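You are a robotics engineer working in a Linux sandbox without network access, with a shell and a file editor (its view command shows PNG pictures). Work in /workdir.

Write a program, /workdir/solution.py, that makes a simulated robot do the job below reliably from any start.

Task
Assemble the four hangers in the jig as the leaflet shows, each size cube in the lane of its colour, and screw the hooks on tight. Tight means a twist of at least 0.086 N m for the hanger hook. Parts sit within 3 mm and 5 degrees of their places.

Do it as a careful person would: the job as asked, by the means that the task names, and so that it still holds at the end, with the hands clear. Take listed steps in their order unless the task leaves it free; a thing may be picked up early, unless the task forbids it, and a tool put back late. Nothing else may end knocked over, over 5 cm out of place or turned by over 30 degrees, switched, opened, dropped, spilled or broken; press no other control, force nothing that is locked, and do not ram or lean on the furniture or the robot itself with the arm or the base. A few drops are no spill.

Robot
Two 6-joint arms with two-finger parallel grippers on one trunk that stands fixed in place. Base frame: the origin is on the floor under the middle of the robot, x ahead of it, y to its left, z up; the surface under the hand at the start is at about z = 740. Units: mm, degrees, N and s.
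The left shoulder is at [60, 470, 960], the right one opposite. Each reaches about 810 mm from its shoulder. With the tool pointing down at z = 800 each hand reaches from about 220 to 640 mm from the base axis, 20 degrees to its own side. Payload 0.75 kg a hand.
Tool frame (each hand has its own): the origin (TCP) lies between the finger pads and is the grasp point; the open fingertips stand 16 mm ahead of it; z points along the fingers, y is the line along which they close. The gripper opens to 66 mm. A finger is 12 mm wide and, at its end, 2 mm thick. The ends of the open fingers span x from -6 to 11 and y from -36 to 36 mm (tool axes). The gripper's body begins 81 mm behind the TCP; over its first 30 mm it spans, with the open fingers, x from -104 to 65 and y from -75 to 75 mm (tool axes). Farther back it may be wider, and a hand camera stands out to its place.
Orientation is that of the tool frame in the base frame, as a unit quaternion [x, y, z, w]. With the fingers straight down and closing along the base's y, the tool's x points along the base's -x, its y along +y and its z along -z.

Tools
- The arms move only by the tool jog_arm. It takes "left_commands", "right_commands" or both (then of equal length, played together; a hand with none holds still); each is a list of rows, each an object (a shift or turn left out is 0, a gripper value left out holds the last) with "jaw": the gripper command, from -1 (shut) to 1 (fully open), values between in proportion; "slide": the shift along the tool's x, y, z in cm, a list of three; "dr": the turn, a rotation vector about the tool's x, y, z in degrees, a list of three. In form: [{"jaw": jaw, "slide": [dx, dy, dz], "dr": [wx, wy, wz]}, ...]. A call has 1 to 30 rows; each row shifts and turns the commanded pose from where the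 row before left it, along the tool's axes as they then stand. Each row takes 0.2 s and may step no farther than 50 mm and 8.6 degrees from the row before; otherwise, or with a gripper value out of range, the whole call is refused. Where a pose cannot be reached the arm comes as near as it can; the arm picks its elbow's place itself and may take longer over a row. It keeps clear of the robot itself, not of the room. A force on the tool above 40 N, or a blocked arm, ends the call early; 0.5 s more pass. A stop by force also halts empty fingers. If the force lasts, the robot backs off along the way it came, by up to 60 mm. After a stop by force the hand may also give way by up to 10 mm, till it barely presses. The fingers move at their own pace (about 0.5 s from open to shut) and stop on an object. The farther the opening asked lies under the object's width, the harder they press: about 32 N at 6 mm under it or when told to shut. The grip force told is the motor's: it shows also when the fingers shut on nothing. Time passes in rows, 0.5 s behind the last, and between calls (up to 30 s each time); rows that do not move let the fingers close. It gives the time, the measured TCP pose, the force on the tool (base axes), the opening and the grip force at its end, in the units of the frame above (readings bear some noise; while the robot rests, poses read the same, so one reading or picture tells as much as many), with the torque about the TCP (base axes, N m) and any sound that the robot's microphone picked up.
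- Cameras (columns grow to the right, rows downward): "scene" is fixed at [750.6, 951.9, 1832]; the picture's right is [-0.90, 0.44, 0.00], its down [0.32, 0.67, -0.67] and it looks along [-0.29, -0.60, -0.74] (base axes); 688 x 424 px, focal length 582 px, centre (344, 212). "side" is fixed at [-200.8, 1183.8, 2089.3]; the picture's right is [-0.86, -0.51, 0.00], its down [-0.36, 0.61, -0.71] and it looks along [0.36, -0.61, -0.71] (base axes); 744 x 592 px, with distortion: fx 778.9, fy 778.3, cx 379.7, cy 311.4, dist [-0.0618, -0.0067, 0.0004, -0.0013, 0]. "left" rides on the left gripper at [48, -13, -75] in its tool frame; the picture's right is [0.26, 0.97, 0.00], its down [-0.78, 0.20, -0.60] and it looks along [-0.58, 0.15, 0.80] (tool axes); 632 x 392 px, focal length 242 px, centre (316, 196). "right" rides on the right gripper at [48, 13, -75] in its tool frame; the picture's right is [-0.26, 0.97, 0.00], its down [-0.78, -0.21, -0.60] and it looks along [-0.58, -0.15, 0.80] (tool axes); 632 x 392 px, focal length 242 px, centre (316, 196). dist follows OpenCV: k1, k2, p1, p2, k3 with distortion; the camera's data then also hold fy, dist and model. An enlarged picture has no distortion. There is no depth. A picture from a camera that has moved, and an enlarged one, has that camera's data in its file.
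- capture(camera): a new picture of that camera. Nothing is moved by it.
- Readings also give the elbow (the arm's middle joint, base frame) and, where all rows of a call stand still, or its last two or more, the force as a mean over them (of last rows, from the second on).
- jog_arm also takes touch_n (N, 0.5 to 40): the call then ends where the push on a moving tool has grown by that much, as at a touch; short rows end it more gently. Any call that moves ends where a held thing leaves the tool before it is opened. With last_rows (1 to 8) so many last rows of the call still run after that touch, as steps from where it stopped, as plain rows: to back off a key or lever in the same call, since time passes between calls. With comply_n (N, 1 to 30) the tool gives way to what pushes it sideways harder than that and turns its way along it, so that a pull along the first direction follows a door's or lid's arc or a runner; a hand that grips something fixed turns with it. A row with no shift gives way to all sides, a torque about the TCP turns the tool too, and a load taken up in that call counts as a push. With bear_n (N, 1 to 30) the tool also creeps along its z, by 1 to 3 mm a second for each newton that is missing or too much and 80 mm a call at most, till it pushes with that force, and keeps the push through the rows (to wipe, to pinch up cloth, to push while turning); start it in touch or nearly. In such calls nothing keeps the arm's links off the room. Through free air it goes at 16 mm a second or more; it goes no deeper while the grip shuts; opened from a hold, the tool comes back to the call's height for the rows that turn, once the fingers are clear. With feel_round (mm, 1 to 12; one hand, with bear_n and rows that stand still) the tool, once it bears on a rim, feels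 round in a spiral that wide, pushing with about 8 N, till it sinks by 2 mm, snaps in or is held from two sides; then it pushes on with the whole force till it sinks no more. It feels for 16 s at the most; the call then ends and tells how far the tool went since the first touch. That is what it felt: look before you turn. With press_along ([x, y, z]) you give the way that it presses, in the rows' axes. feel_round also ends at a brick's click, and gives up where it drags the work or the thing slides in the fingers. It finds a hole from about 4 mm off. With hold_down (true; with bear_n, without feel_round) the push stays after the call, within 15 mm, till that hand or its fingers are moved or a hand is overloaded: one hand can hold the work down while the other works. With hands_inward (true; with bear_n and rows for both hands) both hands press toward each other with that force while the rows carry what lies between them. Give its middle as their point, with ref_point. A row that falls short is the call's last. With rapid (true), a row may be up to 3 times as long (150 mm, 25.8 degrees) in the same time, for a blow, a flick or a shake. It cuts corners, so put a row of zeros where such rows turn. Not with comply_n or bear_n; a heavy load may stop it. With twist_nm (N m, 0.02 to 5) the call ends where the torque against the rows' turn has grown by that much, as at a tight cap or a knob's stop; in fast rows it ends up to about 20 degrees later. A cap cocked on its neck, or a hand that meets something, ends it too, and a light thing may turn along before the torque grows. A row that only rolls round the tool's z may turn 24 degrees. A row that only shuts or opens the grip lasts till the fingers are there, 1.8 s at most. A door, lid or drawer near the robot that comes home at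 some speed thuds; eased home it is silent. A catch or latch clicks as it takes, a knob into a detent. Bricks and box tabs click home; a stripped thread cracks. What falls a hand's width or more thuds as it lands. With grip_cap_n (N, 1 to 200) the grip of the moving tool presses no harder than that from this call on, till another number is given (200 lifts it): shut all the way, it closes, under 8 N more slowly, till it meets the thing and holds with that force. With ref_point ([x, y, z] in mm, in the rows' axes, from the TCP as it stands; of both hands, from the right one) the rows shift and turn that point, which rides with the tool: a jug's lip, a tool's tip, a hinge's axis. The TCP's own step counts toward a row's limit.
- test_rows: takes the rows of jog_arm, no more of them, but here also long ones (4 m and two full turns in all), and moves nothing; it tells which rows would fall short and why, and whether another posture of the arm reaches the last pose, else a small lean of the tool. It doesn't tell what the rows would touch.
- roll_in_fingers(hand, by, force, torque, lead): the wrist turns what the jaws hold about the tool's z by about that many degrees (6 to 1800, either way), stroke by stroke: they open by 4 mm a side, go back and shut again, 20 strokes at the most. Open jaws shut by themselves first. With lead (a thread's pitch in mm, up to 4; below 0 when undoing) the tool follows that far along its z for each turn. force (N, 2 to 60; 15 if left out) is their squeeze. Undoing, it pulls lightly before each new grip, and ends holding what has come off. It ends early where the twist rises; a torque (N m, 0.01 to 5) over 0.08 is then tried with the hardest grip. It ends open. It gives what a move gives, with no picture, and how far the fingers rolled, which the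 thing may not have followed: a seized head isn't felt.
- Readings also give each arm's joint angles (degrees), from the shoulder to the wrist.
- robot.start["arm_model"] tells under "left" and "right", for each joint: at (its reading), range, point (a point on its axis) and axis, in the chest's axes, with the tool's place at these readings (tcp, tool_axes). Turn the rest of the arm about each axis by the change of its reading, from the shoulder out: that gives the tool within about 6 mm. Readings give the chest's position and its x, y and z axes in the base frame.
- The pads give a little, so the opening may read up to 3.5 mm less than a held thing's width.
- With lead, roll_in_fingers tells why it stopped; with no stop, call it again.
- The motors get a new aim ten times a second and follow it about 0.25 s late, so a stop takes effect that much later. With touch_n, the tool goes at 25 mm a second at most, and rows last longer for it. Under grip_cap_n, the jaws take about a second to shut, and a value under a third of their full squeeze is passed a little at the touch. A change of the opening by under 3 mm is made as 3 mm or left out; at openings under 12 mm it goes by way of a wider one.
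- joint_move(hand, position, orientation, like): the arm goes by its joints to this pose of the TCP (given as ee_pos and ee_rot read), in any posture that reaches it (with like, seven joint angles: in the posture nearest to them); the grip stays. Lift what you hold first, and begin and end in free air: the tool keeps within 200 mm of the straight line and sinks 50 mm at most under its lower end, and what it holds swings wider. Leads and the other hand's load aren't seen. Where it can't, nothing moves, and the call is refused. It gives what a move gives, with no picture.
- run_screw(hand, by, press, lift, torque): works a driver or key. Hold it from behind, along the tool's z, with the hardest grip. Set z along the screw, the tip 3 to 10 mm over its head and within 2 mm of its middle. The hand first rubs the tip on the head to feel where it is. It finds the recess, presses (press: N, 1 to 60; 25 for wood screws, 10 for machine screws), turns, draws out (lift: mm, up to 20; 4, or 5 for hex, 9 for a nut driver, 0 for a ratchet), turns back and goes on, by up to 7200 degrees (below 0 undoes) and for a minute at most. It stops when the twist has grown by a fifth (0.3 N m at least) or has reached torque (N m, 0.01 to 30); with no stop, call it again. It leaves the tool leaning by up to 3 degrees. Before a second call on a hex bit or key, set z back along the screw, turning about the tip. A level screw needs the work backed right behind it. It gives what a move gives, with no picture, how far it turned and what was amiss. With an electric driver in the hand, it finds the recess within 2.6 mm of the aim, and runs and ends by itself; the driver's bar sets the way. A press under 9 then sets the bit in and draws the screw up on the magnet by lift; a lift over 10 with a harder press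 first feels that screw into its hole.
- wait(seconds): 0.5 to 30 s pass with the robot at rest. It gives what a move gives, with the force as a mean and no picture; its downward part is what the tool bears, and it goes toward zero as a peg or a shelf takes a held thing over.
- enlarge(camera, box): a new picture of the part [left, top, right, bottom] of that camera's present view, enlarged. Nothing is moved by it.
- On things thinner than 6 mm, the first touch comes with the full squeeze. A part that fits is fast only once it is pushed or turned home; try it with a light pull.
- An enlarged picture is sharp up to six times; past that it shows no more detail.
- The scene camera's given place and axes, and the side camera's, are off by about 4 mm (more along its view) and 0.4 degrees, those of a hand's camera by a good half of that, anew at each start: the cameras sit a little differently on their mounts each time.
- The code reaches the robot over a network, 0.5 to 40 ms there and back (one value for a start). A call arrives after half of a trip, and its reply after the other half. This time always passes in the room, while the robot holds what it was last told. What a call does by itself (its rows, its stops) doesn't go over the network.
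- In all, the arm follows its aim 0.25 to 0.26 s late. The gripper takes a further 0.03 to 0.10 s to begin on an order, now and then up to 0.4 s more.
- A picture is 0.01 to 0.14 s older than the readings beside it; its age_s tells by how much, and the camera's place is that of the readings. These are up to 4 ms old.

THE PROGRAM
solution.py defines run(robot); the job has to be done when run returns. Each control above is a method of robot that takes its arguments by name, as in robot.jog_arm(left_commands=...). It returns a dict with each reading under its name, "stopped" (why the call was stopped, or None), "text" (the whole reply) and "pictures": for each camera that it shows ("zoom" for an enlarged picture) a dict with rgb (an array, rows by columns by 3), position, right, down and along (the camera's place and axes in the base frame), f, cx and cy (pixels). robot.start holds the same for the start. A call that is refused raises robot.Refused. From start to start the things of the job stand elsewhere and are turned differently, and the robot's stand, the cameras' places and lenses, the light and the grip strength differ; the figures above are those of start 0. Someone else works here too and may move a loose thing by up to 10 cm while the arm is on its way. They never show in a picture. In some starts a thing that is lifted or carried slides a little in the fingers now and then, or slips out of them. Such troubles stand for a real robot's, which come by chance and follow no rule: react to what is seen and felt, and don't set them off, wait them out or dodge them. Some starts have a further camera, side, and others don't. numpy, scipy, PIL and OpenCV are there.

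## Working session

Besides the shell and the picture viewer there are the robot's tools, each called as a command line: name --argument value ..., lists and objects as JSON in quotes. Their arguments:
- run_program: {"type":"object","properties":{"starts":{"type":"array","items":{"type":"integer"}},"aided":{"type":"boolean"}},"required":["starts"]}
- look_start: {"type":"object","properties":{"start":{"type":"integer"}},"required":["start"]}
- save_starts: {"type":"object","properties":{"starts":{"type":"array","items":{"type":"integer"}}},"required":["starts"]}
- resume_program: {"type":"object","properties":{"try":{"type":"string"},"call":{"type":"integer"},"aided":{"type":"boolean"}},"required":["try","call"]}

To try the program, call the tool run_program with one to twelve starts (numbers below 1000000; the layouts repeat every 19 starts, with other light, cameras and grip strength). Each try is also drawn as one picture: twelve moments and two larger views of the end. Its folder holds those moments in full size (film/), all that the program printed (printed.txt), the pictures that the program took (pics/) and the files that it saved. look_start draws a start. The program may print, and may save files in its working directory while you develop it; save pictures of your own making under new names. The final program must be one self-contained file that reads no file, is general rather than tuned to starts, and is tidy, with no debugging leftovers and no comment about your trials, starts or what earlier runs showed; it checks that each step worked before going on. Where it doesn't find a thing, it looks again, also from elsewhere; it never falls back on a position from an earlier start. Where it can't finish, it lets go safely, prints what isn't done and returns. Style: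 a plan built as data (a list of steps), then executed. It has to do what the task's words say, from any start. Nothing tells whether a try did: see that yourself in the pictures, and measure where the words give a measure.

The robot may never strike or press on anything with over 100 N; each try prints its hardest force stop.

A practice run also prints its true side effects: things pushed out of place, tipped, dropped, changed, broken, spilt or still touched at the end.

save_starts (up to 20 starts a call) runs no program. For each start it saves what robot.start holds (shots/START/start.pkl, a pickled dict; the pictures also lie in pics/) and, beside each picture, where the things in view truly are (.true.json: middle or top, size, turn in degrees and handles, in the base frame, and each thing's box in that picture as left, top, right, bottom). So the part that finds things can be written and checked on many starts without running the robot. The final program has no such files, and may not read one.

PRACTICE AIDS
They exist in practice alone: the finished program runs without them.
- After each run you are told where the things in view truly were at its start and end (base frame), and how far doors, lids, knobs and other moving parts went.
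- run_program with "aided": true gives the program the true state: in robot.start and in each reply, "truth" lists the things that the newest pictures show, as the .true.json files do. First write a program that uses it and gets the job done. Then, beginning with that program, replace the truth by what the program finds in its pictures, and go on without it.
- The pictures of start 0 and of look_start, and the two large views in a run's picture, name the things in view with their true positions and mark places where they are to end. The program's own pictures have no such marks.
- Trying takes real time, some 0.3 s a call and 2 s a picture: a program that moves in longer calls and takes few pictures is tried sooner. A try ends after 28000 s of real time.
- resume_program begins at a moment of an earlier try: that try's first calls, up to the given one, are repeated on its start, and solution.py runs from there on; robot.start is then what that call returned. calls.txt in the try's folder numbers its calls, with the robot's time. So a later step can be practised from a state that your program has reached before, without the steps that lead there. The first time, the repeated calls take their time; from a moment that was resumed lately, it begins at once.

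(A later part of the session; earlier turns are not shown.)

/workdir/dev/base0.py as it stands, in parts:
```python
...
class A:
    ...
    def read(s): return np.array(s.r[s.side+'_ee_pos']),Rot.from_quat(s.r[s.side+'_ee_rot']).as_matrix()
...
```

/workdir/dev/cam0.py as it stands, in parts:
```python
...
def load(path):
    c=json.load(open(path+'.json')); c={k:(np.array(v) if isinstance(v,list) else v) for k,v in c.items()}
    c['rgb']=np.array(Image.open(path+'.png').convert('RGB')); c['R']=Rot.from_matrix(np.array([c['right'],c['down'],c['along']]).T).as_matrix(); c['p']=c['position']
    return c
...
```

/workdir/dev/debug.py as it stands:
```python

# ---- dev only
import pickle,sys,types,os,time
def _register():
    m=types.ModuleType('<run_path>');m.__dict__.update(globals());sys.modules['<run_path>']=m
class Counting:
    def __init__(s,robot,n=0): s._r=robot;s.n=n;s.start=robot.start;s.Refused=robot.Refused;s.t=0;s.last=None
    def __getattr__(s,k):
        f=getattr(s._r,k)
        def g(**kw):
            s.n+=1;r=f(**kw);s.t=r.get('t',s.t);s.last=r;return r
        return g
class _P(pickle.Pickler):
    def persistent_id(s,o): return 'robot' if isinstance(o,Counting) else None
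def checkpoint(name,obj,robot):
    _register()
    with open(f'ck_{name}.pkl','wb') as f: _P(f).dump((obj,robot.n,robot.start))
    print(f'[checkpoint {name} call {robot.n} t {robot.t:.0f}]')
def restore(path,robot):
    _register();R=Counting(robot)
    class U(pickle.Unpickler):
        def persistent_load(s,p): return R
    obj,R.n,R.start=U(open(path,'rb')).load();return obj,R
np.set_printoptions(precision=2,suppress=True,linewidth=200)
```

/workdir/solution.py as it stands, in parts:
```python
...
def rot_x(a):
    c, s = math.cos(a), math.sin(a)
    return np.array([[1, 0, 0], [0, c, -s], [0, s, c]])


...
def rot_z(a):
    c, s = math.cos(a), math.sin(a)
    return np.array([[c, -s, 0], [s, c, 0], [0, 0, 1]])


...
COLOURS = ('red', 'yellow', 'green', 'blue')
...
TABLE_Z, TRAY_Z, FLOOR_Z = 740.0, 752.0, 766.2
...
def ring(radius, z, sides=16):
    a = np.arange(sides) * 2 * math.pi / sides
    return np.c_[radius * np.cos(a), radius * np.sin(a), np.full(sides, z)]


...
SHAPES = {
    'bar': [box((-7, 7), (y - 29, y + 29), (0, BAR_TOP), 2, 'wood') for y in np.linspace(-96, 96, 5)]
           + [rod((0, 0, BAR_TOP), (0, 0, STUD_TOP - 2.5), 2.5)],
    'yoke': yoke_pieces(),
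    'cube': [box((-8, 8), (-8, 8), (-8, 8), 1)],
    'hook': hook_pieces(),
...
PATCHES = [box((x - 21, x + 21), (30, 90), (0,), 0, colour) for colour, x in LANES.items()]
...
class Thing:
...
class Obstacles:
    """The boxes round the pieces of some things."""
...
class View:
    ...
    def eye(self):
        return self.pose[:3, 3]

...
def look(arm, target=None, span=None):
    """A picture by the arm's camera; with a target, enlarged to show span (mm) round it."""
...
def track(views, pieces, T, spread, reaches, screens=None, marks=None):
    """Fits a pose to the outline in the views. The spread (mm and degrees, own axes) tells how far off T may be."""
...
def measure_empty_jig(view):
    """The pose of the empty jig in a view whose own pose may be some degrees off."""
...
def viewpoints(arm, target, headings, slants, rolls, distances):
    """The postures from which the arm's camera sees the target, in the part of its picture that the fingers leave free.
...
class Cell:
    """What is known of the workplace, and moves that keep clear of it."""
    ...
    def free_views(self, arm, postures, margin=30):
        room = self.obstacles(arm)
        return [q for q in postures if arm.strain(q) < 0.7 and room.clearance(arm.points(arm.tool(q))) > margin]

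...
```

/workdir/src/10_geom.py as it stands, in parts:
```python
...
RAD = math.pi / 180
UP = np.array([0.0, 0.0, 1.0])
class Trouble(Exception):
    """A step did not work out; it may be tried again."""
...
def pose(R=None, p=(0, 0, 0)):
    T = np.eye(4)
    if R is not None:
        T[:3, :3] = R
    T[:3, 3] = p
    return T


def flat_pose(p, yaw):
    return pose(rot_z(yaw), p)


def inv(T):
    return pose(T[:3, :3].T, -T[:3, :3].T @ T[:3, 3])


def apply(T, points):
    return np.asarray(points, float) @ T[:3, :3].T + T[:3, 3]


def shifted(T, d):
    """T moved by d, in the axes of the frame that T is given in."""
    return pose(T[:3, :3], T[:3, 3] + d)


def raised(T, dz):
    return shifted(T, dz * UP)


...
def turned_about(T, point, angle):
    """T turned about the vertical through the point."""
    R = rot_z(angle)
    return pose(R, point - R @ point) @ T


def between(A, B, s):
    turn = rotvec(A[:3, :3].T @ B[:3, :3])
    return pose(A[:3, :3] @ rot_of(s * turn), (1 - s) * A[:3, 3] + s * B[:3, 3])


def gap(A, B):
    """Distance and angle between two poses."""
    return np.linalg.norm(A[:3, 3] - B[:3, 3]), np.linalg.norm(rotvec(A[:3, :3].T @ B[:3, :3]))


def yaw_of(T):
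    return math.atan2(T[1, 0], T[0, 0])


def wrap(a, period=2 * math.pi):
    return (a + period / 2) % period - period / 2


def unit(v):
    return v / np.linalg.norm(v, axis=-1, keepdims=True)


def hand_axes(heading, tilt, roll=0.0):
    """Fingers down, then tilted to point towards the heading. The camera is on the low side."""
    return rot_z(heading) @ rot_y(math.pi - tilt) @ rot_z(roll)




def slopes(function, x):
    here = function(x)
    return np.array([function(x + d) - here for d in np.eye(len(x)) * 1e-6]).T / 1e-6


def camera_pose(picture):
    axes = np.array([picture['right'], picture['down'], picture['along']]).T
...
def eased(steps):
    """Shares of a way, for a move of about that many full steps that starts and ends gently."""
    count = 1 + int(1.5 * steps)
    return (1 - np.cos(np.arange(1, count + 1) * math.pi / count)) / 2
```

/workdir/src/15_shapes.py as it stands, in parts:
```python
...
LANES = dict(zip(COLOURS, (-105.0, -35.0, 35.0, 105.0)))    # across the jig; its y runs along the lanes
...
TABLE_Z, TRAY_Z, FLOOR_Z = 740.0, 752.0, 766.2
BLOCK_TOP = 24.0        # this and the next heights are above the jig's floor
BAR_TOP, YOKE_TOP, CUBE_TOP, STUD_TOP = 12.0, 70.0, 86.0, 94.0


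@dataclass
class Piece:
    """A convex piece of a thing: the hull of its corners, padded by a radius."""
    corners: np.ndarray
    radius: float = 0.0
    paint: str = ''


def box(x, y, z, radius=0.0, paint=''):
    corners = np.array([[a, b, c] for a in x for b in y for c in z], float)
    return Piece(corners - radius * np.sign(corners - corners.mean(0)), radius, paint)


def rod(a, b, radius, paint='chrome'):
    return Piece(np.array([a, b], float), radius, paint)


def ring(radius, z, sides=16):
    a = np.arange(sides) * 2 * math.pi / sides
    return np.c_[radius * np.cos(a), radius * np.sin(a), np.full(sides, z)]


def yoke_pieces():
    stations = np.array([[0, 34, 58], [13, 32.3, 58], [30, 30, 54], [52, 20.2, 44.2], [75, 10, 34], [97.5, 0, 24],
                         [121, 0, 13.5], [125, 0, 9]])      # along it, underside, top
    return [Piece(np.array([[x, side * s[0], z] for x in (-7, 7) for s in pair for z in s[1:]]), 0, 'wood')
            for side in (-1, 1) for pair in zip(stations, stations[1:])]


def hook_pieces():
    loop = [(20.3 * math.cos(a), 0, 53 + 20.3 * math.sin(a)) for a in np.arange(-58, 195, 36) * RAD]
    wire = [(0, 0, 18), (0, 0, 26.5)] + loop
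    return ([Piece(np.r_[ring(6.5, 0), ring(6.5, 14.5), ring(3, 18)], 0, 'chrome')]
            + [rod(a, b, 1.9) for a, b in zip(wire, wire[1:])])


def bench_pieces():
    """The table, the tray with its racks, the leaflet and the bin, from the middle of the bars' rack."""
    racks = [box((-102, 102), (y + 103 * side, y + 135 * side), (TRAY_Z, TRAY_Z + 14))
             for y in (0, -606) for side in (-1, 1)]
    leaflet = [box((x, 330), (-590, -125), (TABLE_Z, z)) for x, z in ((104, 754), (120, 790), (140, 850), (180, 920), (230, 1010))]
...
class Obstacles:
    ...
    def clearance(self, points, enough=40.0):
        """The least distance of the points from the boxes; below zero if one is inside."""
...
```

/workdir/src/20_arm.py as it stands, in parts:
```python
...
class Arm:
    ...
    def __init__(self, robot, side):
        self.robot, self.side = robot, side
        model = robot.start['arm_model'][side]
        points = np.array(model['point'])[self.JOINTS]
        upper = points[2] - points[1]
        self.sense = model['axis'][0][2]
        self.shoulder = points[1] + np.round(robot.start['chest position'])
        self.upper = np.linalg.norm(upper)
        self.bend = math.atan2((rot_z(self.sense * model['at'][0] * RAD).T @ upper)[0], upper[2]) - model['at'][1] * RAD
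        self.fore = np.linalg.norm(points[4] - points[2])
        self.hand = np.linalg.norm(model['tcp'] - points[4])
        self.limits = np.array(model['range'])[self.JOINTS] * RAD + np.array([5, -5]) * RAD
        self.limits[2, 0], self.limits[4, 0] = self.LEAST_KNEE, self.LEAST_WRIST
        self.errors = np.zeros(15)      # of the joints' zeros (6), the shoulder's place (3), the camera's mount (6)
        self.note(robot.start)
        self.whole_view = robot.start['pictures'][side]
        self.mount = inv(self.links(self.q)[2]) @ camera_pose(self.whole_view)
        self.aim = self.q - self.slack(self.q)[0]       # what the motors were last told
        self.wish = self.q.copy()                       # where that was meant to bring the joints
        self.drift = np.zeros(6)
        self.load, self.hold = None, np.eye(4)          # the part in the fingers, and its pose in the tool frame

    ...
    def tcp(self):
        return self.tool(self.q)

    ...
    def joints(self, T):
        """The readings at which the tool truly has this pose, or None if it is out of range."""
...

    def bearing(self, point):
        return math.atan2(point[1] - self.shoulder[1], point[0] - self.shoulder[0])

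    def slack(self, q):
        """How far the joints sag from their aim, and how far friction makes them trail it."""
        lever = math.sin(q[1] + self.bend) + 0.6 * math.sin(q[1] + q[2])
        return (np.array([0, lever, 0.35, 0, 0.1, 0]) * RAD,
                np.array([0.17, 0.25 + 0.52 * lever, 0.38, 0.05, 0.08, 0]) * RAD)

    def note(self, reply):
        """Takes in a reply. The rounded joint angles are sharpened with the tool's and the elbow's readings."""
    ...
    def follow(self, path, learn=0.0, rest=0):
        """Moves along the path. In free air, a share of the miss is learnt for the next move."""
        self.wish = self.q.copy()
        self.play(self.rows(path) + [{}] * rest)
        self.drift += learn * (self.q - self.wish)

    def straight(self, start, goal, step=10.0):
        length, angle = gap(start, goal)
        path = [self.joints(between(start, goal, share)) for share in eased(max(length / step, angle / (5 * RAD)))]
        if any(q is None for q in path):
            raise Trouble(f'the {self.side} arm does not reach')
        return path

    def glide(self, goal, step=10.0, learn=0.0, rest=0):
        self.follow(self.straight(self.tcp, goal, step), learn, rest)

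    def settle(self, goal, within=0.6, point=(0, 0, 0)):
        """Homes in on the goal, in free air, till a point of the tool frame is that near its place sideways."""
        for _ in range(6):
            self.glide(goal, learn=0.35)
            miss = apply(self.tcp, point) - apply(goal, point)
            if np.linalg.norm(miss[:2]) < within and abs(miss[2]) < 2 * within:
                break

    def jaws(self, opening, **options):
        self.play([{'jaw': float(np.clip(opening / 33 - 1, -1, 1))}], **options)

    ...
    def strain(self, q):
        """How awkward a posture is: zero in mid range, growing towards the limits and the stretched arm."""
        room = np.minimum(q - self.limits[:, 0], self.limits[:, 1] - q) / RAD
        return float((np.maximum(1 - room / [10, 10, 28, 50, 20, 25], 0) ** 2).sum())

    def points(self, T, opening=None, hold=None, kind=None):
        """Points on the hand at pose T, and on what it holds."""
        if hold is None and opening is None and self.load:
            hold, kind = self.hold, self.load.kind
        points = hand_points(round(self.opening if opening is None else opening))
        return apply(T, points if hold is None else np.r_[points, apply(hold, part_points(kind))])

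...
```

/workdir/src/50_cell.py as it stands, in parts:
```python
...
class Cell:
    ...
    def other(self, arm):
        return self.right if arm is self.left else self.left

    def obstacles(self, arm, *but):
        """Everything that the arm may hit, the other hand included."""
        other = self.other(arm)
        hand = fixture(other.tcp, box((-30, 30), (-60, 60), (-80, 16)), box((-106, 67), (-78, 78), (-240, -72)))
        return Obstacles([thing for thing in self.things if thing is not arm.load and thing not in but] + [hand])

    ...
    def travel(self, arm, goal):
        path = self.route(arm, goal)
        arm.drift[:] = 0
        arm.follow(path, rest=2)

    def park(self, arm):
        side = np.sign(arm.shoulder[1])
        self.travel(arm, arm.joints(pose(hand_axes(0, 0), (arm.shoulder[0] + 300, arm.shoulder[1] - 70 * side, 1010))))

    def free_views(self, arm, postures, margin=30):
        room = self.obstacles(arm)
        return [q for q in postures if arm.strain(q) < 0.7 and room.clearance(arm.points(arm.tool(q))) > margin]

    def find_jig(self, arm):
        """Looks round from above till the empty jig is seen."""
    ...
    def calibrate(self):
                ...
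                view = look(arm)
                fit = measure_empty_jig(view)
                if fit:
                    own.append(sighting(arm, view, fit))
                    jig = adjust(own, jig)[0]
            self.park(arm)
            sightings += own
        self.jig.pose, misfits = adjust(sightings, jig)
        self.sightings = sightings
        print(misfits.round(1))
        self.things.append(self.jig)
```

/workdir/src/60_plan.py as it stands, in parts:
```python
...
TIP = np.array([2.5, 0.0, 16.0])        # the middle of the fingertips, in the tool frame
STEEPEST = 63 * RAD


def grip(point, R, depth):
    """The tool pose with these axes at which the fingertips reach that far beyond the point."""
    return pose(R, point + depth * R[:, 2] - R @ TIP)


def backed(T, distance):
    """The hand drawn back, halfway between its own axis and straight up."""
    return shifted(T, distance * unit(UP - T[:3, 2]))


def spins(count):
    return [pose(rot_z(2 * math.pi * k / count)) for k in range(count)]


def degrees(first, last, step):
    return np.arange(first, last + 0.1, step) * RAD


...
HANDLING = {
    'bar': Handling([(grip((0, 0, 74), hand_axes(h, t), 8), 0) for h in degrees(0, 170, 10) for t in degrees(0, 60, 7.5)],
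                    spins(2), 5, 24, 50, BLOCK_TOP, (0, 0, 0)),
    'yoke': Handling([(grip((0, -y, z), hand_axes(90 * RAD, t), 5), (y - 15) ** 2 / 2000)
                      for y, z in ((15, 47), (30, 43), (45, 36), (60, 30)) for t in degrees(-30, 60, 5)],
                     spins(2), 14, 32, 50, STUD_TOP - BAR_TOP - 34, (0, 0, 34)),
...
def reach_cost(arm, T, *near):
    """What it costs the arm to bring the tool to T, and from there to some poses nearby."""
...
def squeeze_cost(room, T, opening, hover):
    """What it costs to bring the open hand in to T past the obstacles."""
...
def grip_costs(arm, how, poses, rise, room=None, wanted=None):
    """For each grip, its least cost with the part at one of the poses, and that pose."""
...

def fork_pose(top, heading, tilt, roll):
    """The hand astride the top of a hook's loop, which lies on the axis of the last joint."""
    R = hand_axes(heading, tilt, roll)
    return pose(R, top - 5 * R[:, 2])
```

```bash
cd /workdir; python3 - <<'E'
s=open('src/20_arm.py').read()
s=s.replace("self.limits[2, 0], self.limits[4, 0] = self.LEAST_KNEE, self.LEAST_WRIST","self.limits[1, 1] += 3.5 * RAD\n        self.limits[2, 0], self.limits[4, 0] = self.LEAST_KNEE, self.LEAST_WRIST")
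s=s.replace("[10, 10, 28, 50, 20, 25]","[10, 12, 24, 50, 20, 25]")
open('src/20_arm.py','w').write(s)
s=open('src/10_geom.py').read()
s=s.replace("return v / np.linalg.norm(v, axis=-1, keepdims=True)","return v / (np.linalg.norm(v, axis=-1, keepdims=True) + 1e-12)").replace("\n\n\n\n\ndef slopes","\n\n\ndef slopes")
open('src/10_geom.py','w').write(s)
s=open('src/50_cell.py').read()
s=s.replace("        self.sightings = sightings\n        print(misfits.round(1))\n","")
open('src/50_cell.py','w').write(s)
s=open('src/60_plan.py').read()
s=s[:s.index("def fork_pose")]+'''@dataclass
class Leg:
    """One carry: an arm takes the part, lying at start, with a grip, and sets it down at goal."""
    arm: Arm
    start: np.ndarray
    grip: np.ndarray
    goal: np.ndarray
    last: bool
    cost: float             # of the whole way, later legs included


def first_leg(cell, part, goals, stops=()):
    """The first leg of the cheapest way to one of the goals, by way of the stops where the part may change hands."""
    how = HANDLING[part.kind]
    rooms = [cell.obstacles(arm, part) for arm in cell.arms]

    def station(poses, rise):
        found = [grip_costs(arm, how, poses, rise, room) for arm, room in zip(cell.arms, rooms)]
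        return np.concatenate([costs for costs, _ in found]), [T for _, chosen in found for T in chosen]

    stations = ([station([part.pose @ A for A in how.alike], LIFT), station(goals, how.entry + HEADROOM)]
                + [station([T @ A for A in how.alike], LIFT + HEADROOM) for T in stops])
    costs = np.array([costs for costs, _ in stations])
    legs = (costs[:, None] + costs[None]).min(2) + 1.5
    to_go = np.where(np.arange(len(stations)) == 1, 0, math.inf)
    for _ in range(2):
        to_go[2:] = (legs + to_go).min(1)[2:]
    target = int(np.argmin(legs[0] + to_go))
    cost = (legs[0] + to_go)[target]
    if cost == math.inf:
        return None
    best = int(np.argmin(costs[0] + costs[target]))
    arm, index = divmod(best, len(how.grips))
    return Leg(cell.arms[arm], stations[0][1][best], how.grips[index][0], stations[target][1][best], target == 1, cost)


def fork_pose(top, heading, tilt, roll):
    """The hand astride the top of a hook's loop, which lies on the axis of the last joint."""
    R = hand_axes(heading, tilt, roll)
    return pose(R, top - 5 * R[:, 2])


def fork_stance(arm, top, room=None):
    """Cost, heading and tilt of the best stance from which the hand can roll a hook through half a turn."""
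    best = (math.inf, 0, 0)
    for tilt, turn in product(degrees(0, 45, 5), degrees(-45, 45, 15)):
        heading = arm.bearing(top) + turn
        poses = [fork_pose(top, heading, tilt, roll) for roll in degrees(-90, 120, 30)]
        cost = max(reach_cost(arm, T, backed(T, 35)) for T in poses[::len(poses) - 1])
        if room and cost < best[0]:
            free = min(room.clearance(arm.points(T, 66), 20) for T in poses)
            cost += math.inf if free < 5 else 2 * (1 - free / 20) ** 2
        best = min(best, (cost, heading, tilt))
    return best


def far_lane_cost(arm, jig):
    """What the hardest lane costs the arm that sets the yokes and the hooks, with the jig at this pose."""
    lane = max((jig @ pose(p=(x, 0, 0)) for x in LANES.values()), key=lambda T: np.linalg.norm(T[:3, 3] - arm.shoulder))
    return (grip_costs(arm, HANDLING['yoke'], [raised(lane, BAR_TOP) @ A for A in spins(2)], 60)[0].min()
            + grip_costs(arm, HANDLING['hook'], [raised(lane, CUBE_TOP) @ A for A in spins(24)], 25)[0].min()
            + fork_stance(arm, apply(lane, (0, 0, CUBE_TOP + LOOP_TOP)))[0])
'''
s=s.replace("STEEPEST = 63 * RAD\n","STEEPEST = 63 * RAD\nLIFT, HEADROOM = 25.0, 12.0             # straight up out of a rack; above a stud before coming down\n")
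open('src/60_plan.py','w').write(s)
s=open('src/15_shapes.py').read()
s=s.replace("BAR_TOP, YOKE_TOP, CUBE_TOP, STUD_TOP = 12.0, 70.0, 86.0, 94.0\n","BAR_TOP, YOKE_TOP, CUBE_TOP, STUD_TOP = 12.0, 70.0, 86.0, 94.0\nLOOP_TOP, THREAD, PITCH = 73.0, 4.5, 0.8        # of a hook: the middle of its topmost wire, how far it screws down\n")
open('src/15_shapes.py','w').write(s)
E
cat > src/70_hands.py <<'E'


# ---------------------------------------------------------------- handling

PECKS = [(0.0, 0.0)] + [(r * math.cos(a), r * math.sin(a)) for r, count in ((1.2, 6), (2.3, 12))
                        for a in (np.arange(count) * (count // 2 + 1 if count > 6 else 1) * 2 * math.pi / count)]


class Hands:
    """Takes, sets down and screws on parts."""

    def __init__(self, cell, eyes):
        self.cell, self.eyes = cell, eyes

    def come_to(self, arm, T, opening, hover):
        self.cell.make_room(arm)
        arm.jaws(opening)
        self.cell.travel(arm, arm.posture(backed(T, hover)))

    def close_in(self, arm, T):
        arm.glide(backed(T, 12), learn=0.5)
        arm.settle(T, 0.7, TIP)

    def withdraw(self, arm, distance):
        arm.glide(backed(arm.tcp, distance))

    def take(self, leg, part):
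        """Takes the part and lifts it, if it still is where the leg expects it."""
        arm, how = leg.arm, HANDLING[part.kind]
        part.pose = leg.start
        self.come_to(arm, part.pose @ leg.grip, how.opening, how.hover)
        self.eyes.confirm(arm, part)
        T = part.pose @ leg.grip
        self.close_in(arm, T)
        arm.jaws(0)
        if abs(arm.opening - how.width + 1) > 2.2:
            found = arm.opening
            arm.jaws(how.opening)
            self.withdraw(arm, how.hover)
            raise Trouble(f'the jaws shut to {found:.0f} mm, not on the {part.kind}')
        arm.load, arm.hold = part, inv(T) @ part.pose
        arm.hold[:3, 3] += (arm.tcp[:3, :3].T @ (T[:3, 3] - arm.tcp[:3, 3])) * (1, 0, 1)
        arm.glide(raised(arm.tcp, LIFT))
        self.eyes.check_hold(arm)

    def lower(self, arm, goal, height):
        """Aims the held part that far above the goal; tells how far above it the part has got."""
        lead = HANDLING[arm.load.kind].lead
        arm.glide(raised(goal, height) @ inv(arm.hold), step=6)
        return (apply(arm.tcp @ arm.hold, lead) - apply(goal, lead))[2]

    def thread(self, arm, goal, entry, depth):
        """Feels the held part onto a stud or into a slot, by light touches round the spot. Gives the goal as felt."""
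        lead = apply(arm.hold, HANDLING[arm.load.kind].lead)
        for count, offset in enumerate(PECKS):
            trial = shifted(goal, (*offset, 0))
            arm.settle(raised(trial, entry + 2.5) @ inv(arm.hold), 0.45, lead)
            height = self.lower(arm, trial, entry - depth - 2)
            log('   peck', count, round(height - entry, 1), (apply(arm.tcp, lead) - apply(goal, HANDLING[arm.load.kind].lead))[:2])
            if height < entry - depth:
                return trial
            arm.glide(raised(trial, entry + 3.5) @ inv(arm.hold))
        raise Trouble(f'the {arm.load.kind} does not go on')

    def put(self, arm, goal, seat):
        """Sets the held part down at the goal: on the seat, which is the jig or a bar's stud, or on a bare top."""
        part, how = arm.load, HANDLING[arm.load.kind]
        entry = how.entry if seat else LIFT
        self.cell.travel(arm, arm.posture(raised(goal, entry + HEADROOM) @ inv(arm.hold)))
        self.eyes.check_hold(arm)
        if seat:
            goal = self.eyes.measure_seat(arm, seat, goal)
            arm.glide(raised(goal, entry + 5) @ inv(arm.hold), learn=0.5)
            self.thread(arm, goal, entry, 1.8 if part.kind == 'hook' else 3)
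        else:
            arm.settle(raised(goal, 5) @ inv(arm.hold))
        rest = THREAD if part.kind == 'hook' else 0
        for height in np.arange(entry - 16, rest + 2, -12):
            self.lower(arm, goal, height)
        height = self.lower(arm, goal, rest - 2) - rest
        log('   down', round(height, 1), arm.force)
        if height > 2.5:
            raise Trouble(f'the {part.kind} stops {height:.0f} mm short of its place')
        arm.glide(arm.tcp)
        arm.jaws(how.opening)
        arm.load, part.pose = None, raised(goal, rest)
        self.withdraw(arm, how.hover)

    def swing_jig(self, arm, pivot, angle):
        """Slides the jig round a pivot, holding it by the end that is nearer to the arm."""
        jig = self.cell.jig
        end = np.sign(apply(inv(jig.pose), arm.shoulder)[1])
        goal = turned_about(jig.pose, pivot, angle)
        grips = [grip((x, 119 * end, 16), hand_axes(h, t), 4) for x in (-70, 0, 70) for h in (0, math.pi) for t in degrees(0, 40, 10)]
        room = self.cell.obstacles(arm, jig)
        G = min(grips, key=lambda G: abs(G[0, 3]) / 100 + sum(reach_cost(arm, T @ G, backed(T @ G, 50))
                                                              + squeeze_cost(room, T @ G, 46, 50) for T in (jig.pose, goal)))
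        self.come_to(arm, jig.pose @ G, 46, 50)
        self.close_in(arm, jig.pose @ G)
        arm.jaws(0)
        log('   jig grip', arm.opening)
        start = arm.tcp
        arm.follow([arm.posture(turned_about(start, pivot, share * angle)) for share in eased(12)], rest=2)
        log('   jig drag', arm.force, arm.moment, gap(arm.tcp, turned_about(start, pivot, angle)))
        arm.glide(arm.tcp)
        arm.jaws(46)
        moved = arm.tcp @ inv(start) @ jig.pose
        jig.pose = flat_pose((*moved[:2, 3], FLOOR_Z), yaw_of(moved))
        self.withdraw(arm, 50)

    def roll(self, arm, angle, **options):
        """Rolls the last joint alone. Tells whether it got there unhindered."""
        count = math.ceil(abs(angle) / (20 * RAD))
        return arm.spin([angle / count] * count, **options)

    def screw(self, arm, hook):
        """Spins the hook down, half a turn at a stroke, with the fingers as a fork on its loop, and pulls it tight."""
        top = apply(hook.pose, (0, 0, LOOP_TOP - 1))
        cost, heading, tilt = fork_stance(arm, top, self.cell.obstacles(arm, hook))
        if cost == math.inf:
            raise Trouble('there is no room to turn the hook')
        wire = hand_axes(heading, tilt).T @ hook.pose[:3, 0]
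        roll = wrap(math.atan2(wire[1], wire[0]), math.pi)
        log('   fork', round(cost, 2), round(heading / RAD), round(tilt / RAD), round(roll / RAD))
        self.come_to(arm, fork_pose(top, heading, tilt, roll), 40, 35)
        self.eyes.confirm(arm, hook)
        turned, twist = 0.0, 0.0
        for stroke in range(17):
            if stroke % 4 == 0:
                sunk = min(turned / (2 * math.pi) * PITCH + 0.6, THREAD)
                arm.settle(fork_pose(apply(hook.pose, (0, 0, LOOP_TOP - sunk)), heading, tilt, roll), 0.8, TIP)
            arm.jaws(FORK)
            start = arm.q[5]
            free = self.roll(arm, math.pi / 2 - roll, twist_nm=0.12)
            twist = arm.twist
            log('   stroke', stroke, free, round(arm.q[5] / RAD), round(twist, 2), arm.opening, arm.force)
            if not free or twist > 0.12:
                twist = self.tighten(arm)
            roll += (arm.q[5] - start) * arm.sense
            turned += (arm.q[5] - start) * arm.sense
            arm.jaws(66)
            if twist > TIGHT:
                break
            if roll > math.pi / 2 - 0.1:
                self.roll(arm, -math.pi)
                roll -= math.pi
        across = arm.tcp[:3, 1]
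        hook.pose = flat_pose(hook.place - THREAD * UP, math.atan2(-across[0], across[1]))
        self.withdraw(arm, 35)
        log('   turns', turned / 2 / math.pi, 'twist', twist)
        if twist <= TIGHT:
            raise Trouble('the hook does not get tight')

    def tighten(self, arm):
        """Turns on in small steps for as long as the twist keeps rising. Gives the twist that was reached."""
        for step in range(7):
            arm.spin([7 * RAD, 0, 0])
            log('     tighten', round(arm.q[5] / RAD), round(arm.twist, 2), arm.opening)
            if arm.twist > TIGHT or step > 2 and arm.twist < 0.1:
                break
        return arm.twist


FORK, TIGHT = 5.0, 0.27
E
python3 - <<'E'
s=open('/workdir/src/20_arm.py').read()
s=s.replace('''    def bearing(self''','''    def posture(self, T):
        q = self.joints(T)
        if q is None:
            raise Trouble(f'the {self.side} arm does not reach')
        return q

    def bearing(self''')
s=s.replace('''        path = [self.joints(between(start, goal, share)) for share in eased(max(length / step, angle / (5 * RAD)))]
        if any(q is None for q in path):
            raise Trouble(f'the {self.side} arm does not reach')
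        return path
''','''        return [self.posture(between(start, goal, share)) for share in eased(max(length / step, angle / (5 * RAD)))]
''')
s=s.replace('''    def jaws(self''','''    def spin(self, angles, **options):
        """Rolls the last joint alone, by one angle a row. Tells whether it got there without a stop."""
        reply = self.robot.jog_arm(**{self.side + '_commands': [{'dr': [0, 0, a / RAD]} for a in angles]}, **options)
        self.note(reply)
        self.aim[5] += self.sense * sum(angles)
        if reply['stopped']:
            self.aim = self.q - self.slack(self.q)[0]
        return not reply['stopped']

    @property
    def twist(self):
        """The torque against a roll that does up a screw."""
        return -self.moment @ self.tcp[:3, 2]

    def jaws(self''')
open('/workdir/src/20_arm.py','w').write(s)
s=open('/workdir/src/50_cell.py').read()
s=s.replace('''    def park(self, arm):
        side = np.sign(arm.shoulder[1])
        self.travel(arm, arm.joints(pose(hand_axes(0, 0), (arm.shoulder[0] + 300, arm.shoulder[1] - 70 * side, 1010))))
''','''    def park(self, arm):
        side = np.sign(arm.shoulder[1])
        T = pose(hand_axes(0, 0), (arm.shoulder[0] + 260, arm.shoulder[1] - 30 * side, 1030))
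        if gap(arm.tcp, T)[0] > 20:
            self.travel(arm, arm.posture(T))

    def make_room(self, arm):
        self.park(self.other(arm))
''')
open('/workdir/src/50_cell.py','w').write(s)
E
python3 -c "
import pickle
s=pickle.load(open('/workdir/shots/7/start.pkl','rb'));print(s['arm_model']['right']['axis'],s['arm_model']['left']['axis'][0])"; grep -E "==|cube|jig" /tmp/dump.txt | awk '/==/{printf "\n%s: ",$2;next} /jig/{printf "JIG%s%s %s ",$3,$4,$9;next} {printf "%s%s%s%s y%s t%s | ",substr($1,1,1),$4,$5,$6,$10,$11}' | sed 's/\.0//g'
```

```text
[[0.0, 0.0, 1.0], [-0.8303, 0.5573, 0.0], [0.0, 0.0, 0.0], [-0.8303, 0.5573, 0.0], [0.5481, 0.8167, 0.1803], [-0.8304, 0.5572, 0.0004], [-0.0103, -0.0147, -0.9998]] [0.0, 0.0, -1.0]

0: b[359,398,760] y12 t0 | g[389,310,760] y-170 t0 | JIG[454,-40, -88 r[382,469,748] y131 t0 | y[395,380,760] y-56 t0 | 
1: b[344,462,748] y84 t0 | g[287,229,760] y-132 t0 | JIG[415,-20, -90 r[341,361,760] y-84 t0 | y[326,310,760] y-126 t0 | 
2: b[375,300,760] y-79 t0 | g[310,394,760] y-144 t0 | JIG[479,-53, 180 r[343,449,748] y-108 t0 | y[421,435,748] y122 t0 | 
3: b[281,396,748] y84 t90 | g[287,287,748] y88 t90 | JIG[465,-20, -90 r[299,451,748] y-131 t0 | y[356,475,748] y-117 t0 | 
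4: b[286,239,748] y41 t0 | g[404,174,760] y-29 t0 | JIG[465,-20, -90 r[371,465,748] y127 t0 | y[379,268,760] y72 t0 | 
5: b[602,283,748] y113 t90 | g[349,184,760] y-86 t0 | JIG[379,-47, 5 r[619,189,748] y-161 t0 | y[256,364,760] y-108 t0 | 
6: b[330,400,748] y116 t90 | g[444,405,760] y-109 t0 | JIG[515,30, -90 r[699,358,748] y-51 t90 | y[361,262,760] y76 t0 | 
7: b[237,162,748] y9 t0 | g[353,234,760] y39 t0 | JIG[415,-70, -90 r[276,255,760] y-94 t0 | y[370,386,748] y120 t0 | 
8: b[268,451,748] y24 t0 | g[347,183,760] y-109 t0 | JIG[415,-20, -90 r[308,448,748] y65 t0 | y[352,453,748] y-138 t0 | 
9: b[342,310,760] y0 t0 | g[310,246,760] y64 t0 | JIG[416,-103, 97 r[283,182,760] y127 t0 | y[265,245,760] y110 t0 | 
10: b[658,354,748] y120 t0 | g[347,418,760] y177 t0 | JIG[465,-20, -90 r[686,261,748] y39 t0 | y[384,248,760] y169 t0 | 
11: b[313,279,760] y8 t0 | g[372,448,748] y163 t0 | JIG[465,-20, -90 r[310,180,760] y-45 t0 | y[329,325,760] y-43 t0 | 
12: b[328,378,760] y-112 t0 | g[642,305,748] y90 t0 | JIG[415,30, -90 r[608,376,748] y-35 t0 | y[234,322,748] y94 t90 | 
13: b[409,427,748] y-164 t0 | g[361,338,760] y83 t0 | JIG[515,-70, -90 r[391,325,760] y-179 t0 | y[374,188,760] y113 t0 | 
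14: b[604,254,748] y-112 t0 | g[236,162,748] y30 t90 | JIG[426,-94, 90 r[264,369,748] y-176 t0 | y[338,335,748] y-160 t0 | 
15: b[322,174,760] y28 t0 | g[386,376,760] y-6 t0 | JIG[465,-20, -90 r[361,175,760] y-149 t0 | y[403,326,760] y68 t0 | 
16: b[440,351,748] y39 t0 | g[296,336,748] y-2 t0 | JIG[465,-120, -90 r[340,196,760] y165 t0 | y[354,357,748] y-156 t0 | 
17: b[323,339,760] y-70 t0 | g[647,311,748] y160 t0 | JIG[465,-20, -90 r[322,214,760] y51 t0 | y[404,282,760] y-121 t0 | 
18: b[641,324,748] y52 t0 | g[394,453,760] y-111 t0 | JIG[516,33, -91 r[650,391,748] y-63 t90 | y[373,515,748] y-175 t0 | 
```

```bash
cd /workdir; cat > src/80_job.py <<'E'


# ---------------------------------------------------------------- the job

class Job:
    """The steps that the plan is made of."""

    HEIGHTS = {'bar': 0, 'yoke': BAR_TOP, 'cube': YOKE_TOP + 8, 'hook': CUBE_TOP}

    def __init__(self, robot):
        self.cell = Cell(robot)
        self.eyes = Eyes(self.cell)
        self.hands = Hands(self.cell, self.eyes)
        self.hangers = {colour: {} for colour in COLOURS}       # the parts that are in place, by kind

    def lane(self, colour):
        return self.cell.jig.pose @ pose(p=(LANES[colour], 0, 0))

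    def far_first(self, arm):
        return sorted(COLOURS, key=lambda colour: -np.linalg.norm(self.lane(colour)[:3, 3] - arm.shoulder))

    def loose(self, kind, colour):
        fitted = [part for hanger in self.hangers.values() for part in hanger.values()]
        return [thing for thing in self.cell.things
                if thing.kind == kind and thing not in fitted and (kind != 'cube' or thing.colour == colour)]

    def bring_jig_in_reach(self):
        arm, jig = self.cell.right, self.cell.jig
        pivot = apply(jig.pose, (0, -77 * np.sign(apply(inv(jig.pose), arm.shoulder)[1]), 0))
        costs = {angle: far_lane_cost(arm, turned_about(jig.pose, pivot, angle)) + abs(angle) / (12 * RAD) + 0.8 * (angle != 0)
                 for angle in np.array([0, -8, 8, -12, 12, -16, 16, -19, 19]) * RAD}
        angle = min(costs, key=costs.get)
        log('jig costs', np.array(list(costs.values())))
        if angle:
            self.hands.swing_jig(arm, pivot, angle)
            self.eyes.measure_jig(arm)

    def stops(self, part, colour):
        """Places where the part can be set down on its way, to be taken anew."""
        cell = self.cell
        if part.kind == 'bar':
            return [self.lane(other) for other in COLOURS if other != colour and not self.hangers[other]]
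        if part.kind != 'cube':
            return []
        room = Obstacles([thing for thing in cell.things if thing is not part])
        spots = [apply(cell.bench.pose, (x, y, (TRAY_Z if x > -212 else TABLE_Z) + 8))
                 for x in (-238, -185, -145, -50, 30) for y in range(-420, 100, 40)]
        spots = [p for p in spots if room.clearance(p + np.r_[ring(8, -3), ring(17, -3)]) > 4.5]
        shared = sorted(spots, key=lambda p: max(np.linalg.norm(p - arm.shoulder) for arm in cell.arms) + 0.5 * abs(p[0] - 380))
        handy = sorted(spots, key=lambda p: np.linalg.norm(p[:2] - cell.left.shoulder[:2] - (380, -230)))
        turns = [rot_z(a) for a in degrees(0, 75, 15)]
        if part.pose[2, 2] < 0.5:
            turns += [rot_z(a) @ rot_x(90 * RAD) for a in degrees(0, 330, 30)]
        return [pose(R, p) for p in shared[:5:2] + handy[:1] for R in turns]

    def fit(self, kind, colour):
        """Brings a part of that kind to its place on the hanger in the lane of that colour."""
        hanger = self.hangers[colour]
        for _ in range(4):
            seat = hanger.get('bar', self.cell.jig)
            place = raised(seat.pose if hanger else self.lane(colour), self.HEIGHTS[kind])
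            goals = [place @ A for A in (spins(24) if kind == 'hook' else HANDLING[kind].alike)]
            part, leg = self.choose(self.loose(kind, colour), colour, goals)
            log(f'{kind} {colour}: {leg.arm.side} from {leg.start[:3, 3]} to {leg.goal[:3, 3]} tilt',
                round(math.acos(-(leg.start @ leg.grip)[2, 2]) / RAD), round(math.acos(-(leg.goal @ leg.grip)[2, 2]) / RAD), 'cost', round(leg.cost, 2))
            self.hands.take(leg, part)
            self.hands.put(leg.arm, leg.goal, seat if leg.last or kind == 'bar' else None)
            self.eyes.confirm(leg.arm, part)
            if leg.last:
                hanger[kind] = part
                return
        raise Trouble(f'the {kind} does not get to its place')

    def choose(self, parts, colour, goals):
        """The part that is easiest to bring to a goal, and its first leg."""
        if not parts:
            raise Trouble('no such part is to be seen')
        options = [(part, first_leg(self.cell, part, goals)) for part in parts]
        if not any(leg and leg.cost < 4 for _, leg in options):
            options = [(part, first_leg(self.cell, part, goals, self.stops(part, colour))) for part in parts]
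        options = [option for option in options if option[1]]
        if not options:
            raise Trouble('no grip takes the part to its place')
        return min(options, key=lambda option: option[1].cost)

    def tighten(self, colour):
        self.hands.screw(self.cell.right, self.hangers[colour]['hook'])
E
cat > dev/aid.py <<'E'

SHOTS=[];ROBOT=[None]
def log(*a): print(f'{ROBOT[0].t:5.0f} {ROBOT[0].n:4d}',*a,flush=True)
def snap(tag,arm,target=None,span=None,**extra):
    v=look(arm,target,span);SHOTS.append(dict(tag=tag,side=arm.side,rgb=v.rgb.astype(np.uint8),f=v.f,c=v.centre+.5,pose=v.pose,tcp=arm.tcp,opening=arm.opening,hold=arm.hold,truth=ROBOT[0].last.get('truth'),n=ROBOT[0].n,**extra));return v
def scene(robot,P,k=6,cam='scene'):
    c=robot.start['pictures'].get(cam)
    X=np.array(P)-c['position'];u=c['cx']+c['f']*(X@c['right'])/(X@c['along']);w=c['cy']+c['f']*(X@c['down'])/(X@c['along'])
    H,W=c['rgb'].shape[:2];robot.enlarge(camera=cam,box=[u-W/2/k,w-H/2/k,u+W/2/k,w+H/2/k])
MID={'bar':47,'yoke':29,'hook':37.5,'cube':0,'jig':4.8}
E
cat > dev/aided.py <<'E'
class Eyes:
    def __init__(s,cell): s.cell=cell
    def true_pose(s,kind,t):
        return s.W@flat_pose(np.array(t['centre'])-(0,0,MID[kind]),(t['yaw']+(90 if kind in('bar','yoke','jig') else 0))*RAD)
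    def near(s,part,P):
        c=[t for t in ROBOT[0].last['truth'] if t['name'].endswith(part.kind) and (part.kind!='cube' or t['name'].startswith(part.colour))]
        mid=apply(P,(0,0,MID[part.kind]))
        if not c: return None,None
        t=min(c,key=lambda t:np.linalg.norm(apply(s.W,t['centre'])-mid));return t,apply(s.W,t['centre'])-mid
    def strips(s,arm,targets,tag):
        C=s.cell;arm.jaws(0)
        for P,h,sl in targets:
            b=arm.bearing(P)/RAD
            o=C.free_views(arm,viewpoints(arm,np.array(P,float),[h-b],[sl,sl+10,sl+20,sl+30],(0,),(310,270)),20)
            if o: C.travel(arm,o[0]);snap(tag,arm)
            else: log('no view',P)
    def survey(s):
        C=s.cell;T=ROBOT[0].start['truth'];by=lambda k:[t for t in T if t['name'].endswith(k)]
        j=by('jig')[0];s.W=np.eye(4);s.W=C.jig.pose@inv(s.true_pose('jig',j));log('W',s.W[:3,3],yaw_of(s.W)/RAD)
        for A in C.arms: log(A.side,(A.errors[:6]/RAD),A.errors[6:12])
        jx,jy=C.jig.place[:2]
        s.strips(C.right,[((jx+dx,jy-300,770),0,sl) for dx,sl in((-110,0),(0,10),(110,15))]+[((jx-110,jy-310,770),-60,30)],'survey');C.park(C.right)
        s.strips(C.left,[((jx+dx,jy+330,770),0,sl) for dx,sl in((-140,0),(-20,10),(90,15),(200,25))],'survey');C.park(C.left)
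        parts=[Thing(k,s.true_pose(k,t),t['name'].split()[0] if k=='cube' else '') for k in('bar','yoke','hook','cube') for t in by(k)]
        for p in parts:
            if p.kind!='cube': p.pose[2,3]=752
        o=np.mean([t['centre'] for t in by('bar')],0);C.bench=Thing('bench',s.W@flat_pose((o[0],o[1],0),0))
        parts=[p for p in parts if p.kind!='hook']+[Thing('hook',C.bench.pose@pose(None,(-162.5,-508-68*k,752))) for k in range(4)]
        s.lying=[t['name'].split()[0] for t in by('cube') if t['tilt']>45]
        C.things.remove(C.unknown);C.things+=parts+[C.bench]
        pickle.dump(dict(W=s.W,bench=C.bench.pose,jig=C.jig.pose,truth=T),open('world.pkl','wb'))
    def confirm(s,arm,part):
        snap('confirm '+part.kind,arm,part=part.pose.copy(),colour=part.colour);t,d=s.near(part,part.pose)
        if t is None: log('   (no truth)');return
        if part.kind=='hook' and 60<np.linalg.norm(d)<72: return
        log('   confirm',d.round(1),t['yaw'],t['tilt'])
        if np.linalg.norm(d)>6 or t['tilt']>10:
            log('!!! MOVED',t);part.pose=s.true_pose(part.kind,t);raise Trouble('moved' if t['tilt']<10 else 'fallen')
    def check_hold(s,arm):
        part=arm.load;snap('hold '+part.kind,arm,colour=part.colour);t,d=s.near(part,arm.tcp@arm.hold)
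        if t is None: log('   (no truth)');return
        log('   hold',d.round(1),t['yaw'],t['tilt'],arm.opening)
        if part.kind=='hook' and np.linalg.norm(d)>30 and arm.opening>9: return
        if np.linalg.norm(d)>2.5:
            log('!!! SLIP',t)
            if arm.opening<2: raise Trouble('lost')
            arm.hold[:3,3]+=arm.tcp[:3,:3].T@d
    def measure_seat(s,arm,seat,goal):
        lead=apply(goal,HANDLING[arm.load.kind].lead)
        snap('seat '+arm.load.kind,arm,apply(seat.pose,(0,0,STUD_TOP)) if seat.kind=='bar' else lead,60,seat=seat.pose.copy(),goal=goal.copy())
        return goal
    def measure_jig(s,arm):
        C=s.cell;o=C.free_views(arm,viewpoints(arm,apply(C.jig.pose,(0,25,0)),(0,-20,20),(22,34,46),(0,-25,25),(280,240)),25)
        C.travel(arm,o[0]);v=snap('jig',arm);f=measure_empty_jig(v);t,d=s.near(C.jig,C.jig.pose)
        log('   jig: guess',C.jig.place,yaw_of(C.jig.pose)/RAD,'seen',f.pose[:3,3],yaw_of(f.pose)/RAD,'true',apply(s.W,t['centre']),t['yaw'])
        f=track([v],PATCHES,flat_pose((*f.pose[:2,3],FLOOR_Z),yaw_of(f.pose)),(5,5,.1,.01,.01,2),(3,1.5,1),Obstacles([Thing('jig',f.pose,pieces=SHAPES['jig'][1:])]),label_marks)
        C.jig.pose=f.pose
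def steps(job):
    C=job.cell
    yield 'calibrate',C.calibrate
    yield 'survey',job.eyes.survey
    yield 'jig',job.bring_jig_in_reach
    for kind,arm in(('bar',C.left),('yoke',C.right),('cube',C.left),('hook',C.right)):
        for colour in job.far_first(arm):
            if kind in('cube','hook') and colour in job.eyes.lying: continue
            yield f'{kind}_{colour}',lambda:job.fit(kind,colour)
            if kind=='hook' and (SCREW=='all' or colour==job.far_first(arm)[0]): yield f'screw_{colour}',lambda:job.tighten(colour)
def run(robot):
    try:
        if RESUME:
            (job,done),robot=restore(RESUME,robot);ROBOT[0]=robot
        else: robot=ROBOT[0]=Counting(robot);job=Job(robot);done=[]
        for name,act in steps(job):
            if name in done: continue
            for attempt in range(2):
                try: act();break
                except Trouble as e:
                    log('TROUBLE',name,e)
                    if str(e)!='moved': scene(robot,job.cell.jig.place,3);return
            done.append(name);checkpoint(name,(job,done),robot)
        for A in job.cell.arms: job.cell.park(A)
    finally: pickle.dump(SHOTS,open('shots.pkl','wb'))
SCREW='first'
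E
cat > mk.sh <<'E'
#!/bin/bash
# mk.sh probe [checkpoint-file]
cd /workdir; (cat src/*.py dev/debug.py dev/aid.py; echo "RESUME='${2:+/workdir/runs/$2}'"; cat dev/$1.py) > solution.py; python3 -m py_compile solution.py
E
sed -i "s/    print(f'\[checkpoint {name} call {robot.n} t {robot.t:.0f}\]')/    print(f'[{name} call {robot.n} t {robot.t:.0f} cpu {time.process_time():.0f}]',flush=True)/" dev/debug.py
./mk.sh aided
```

```text
(no output)
```

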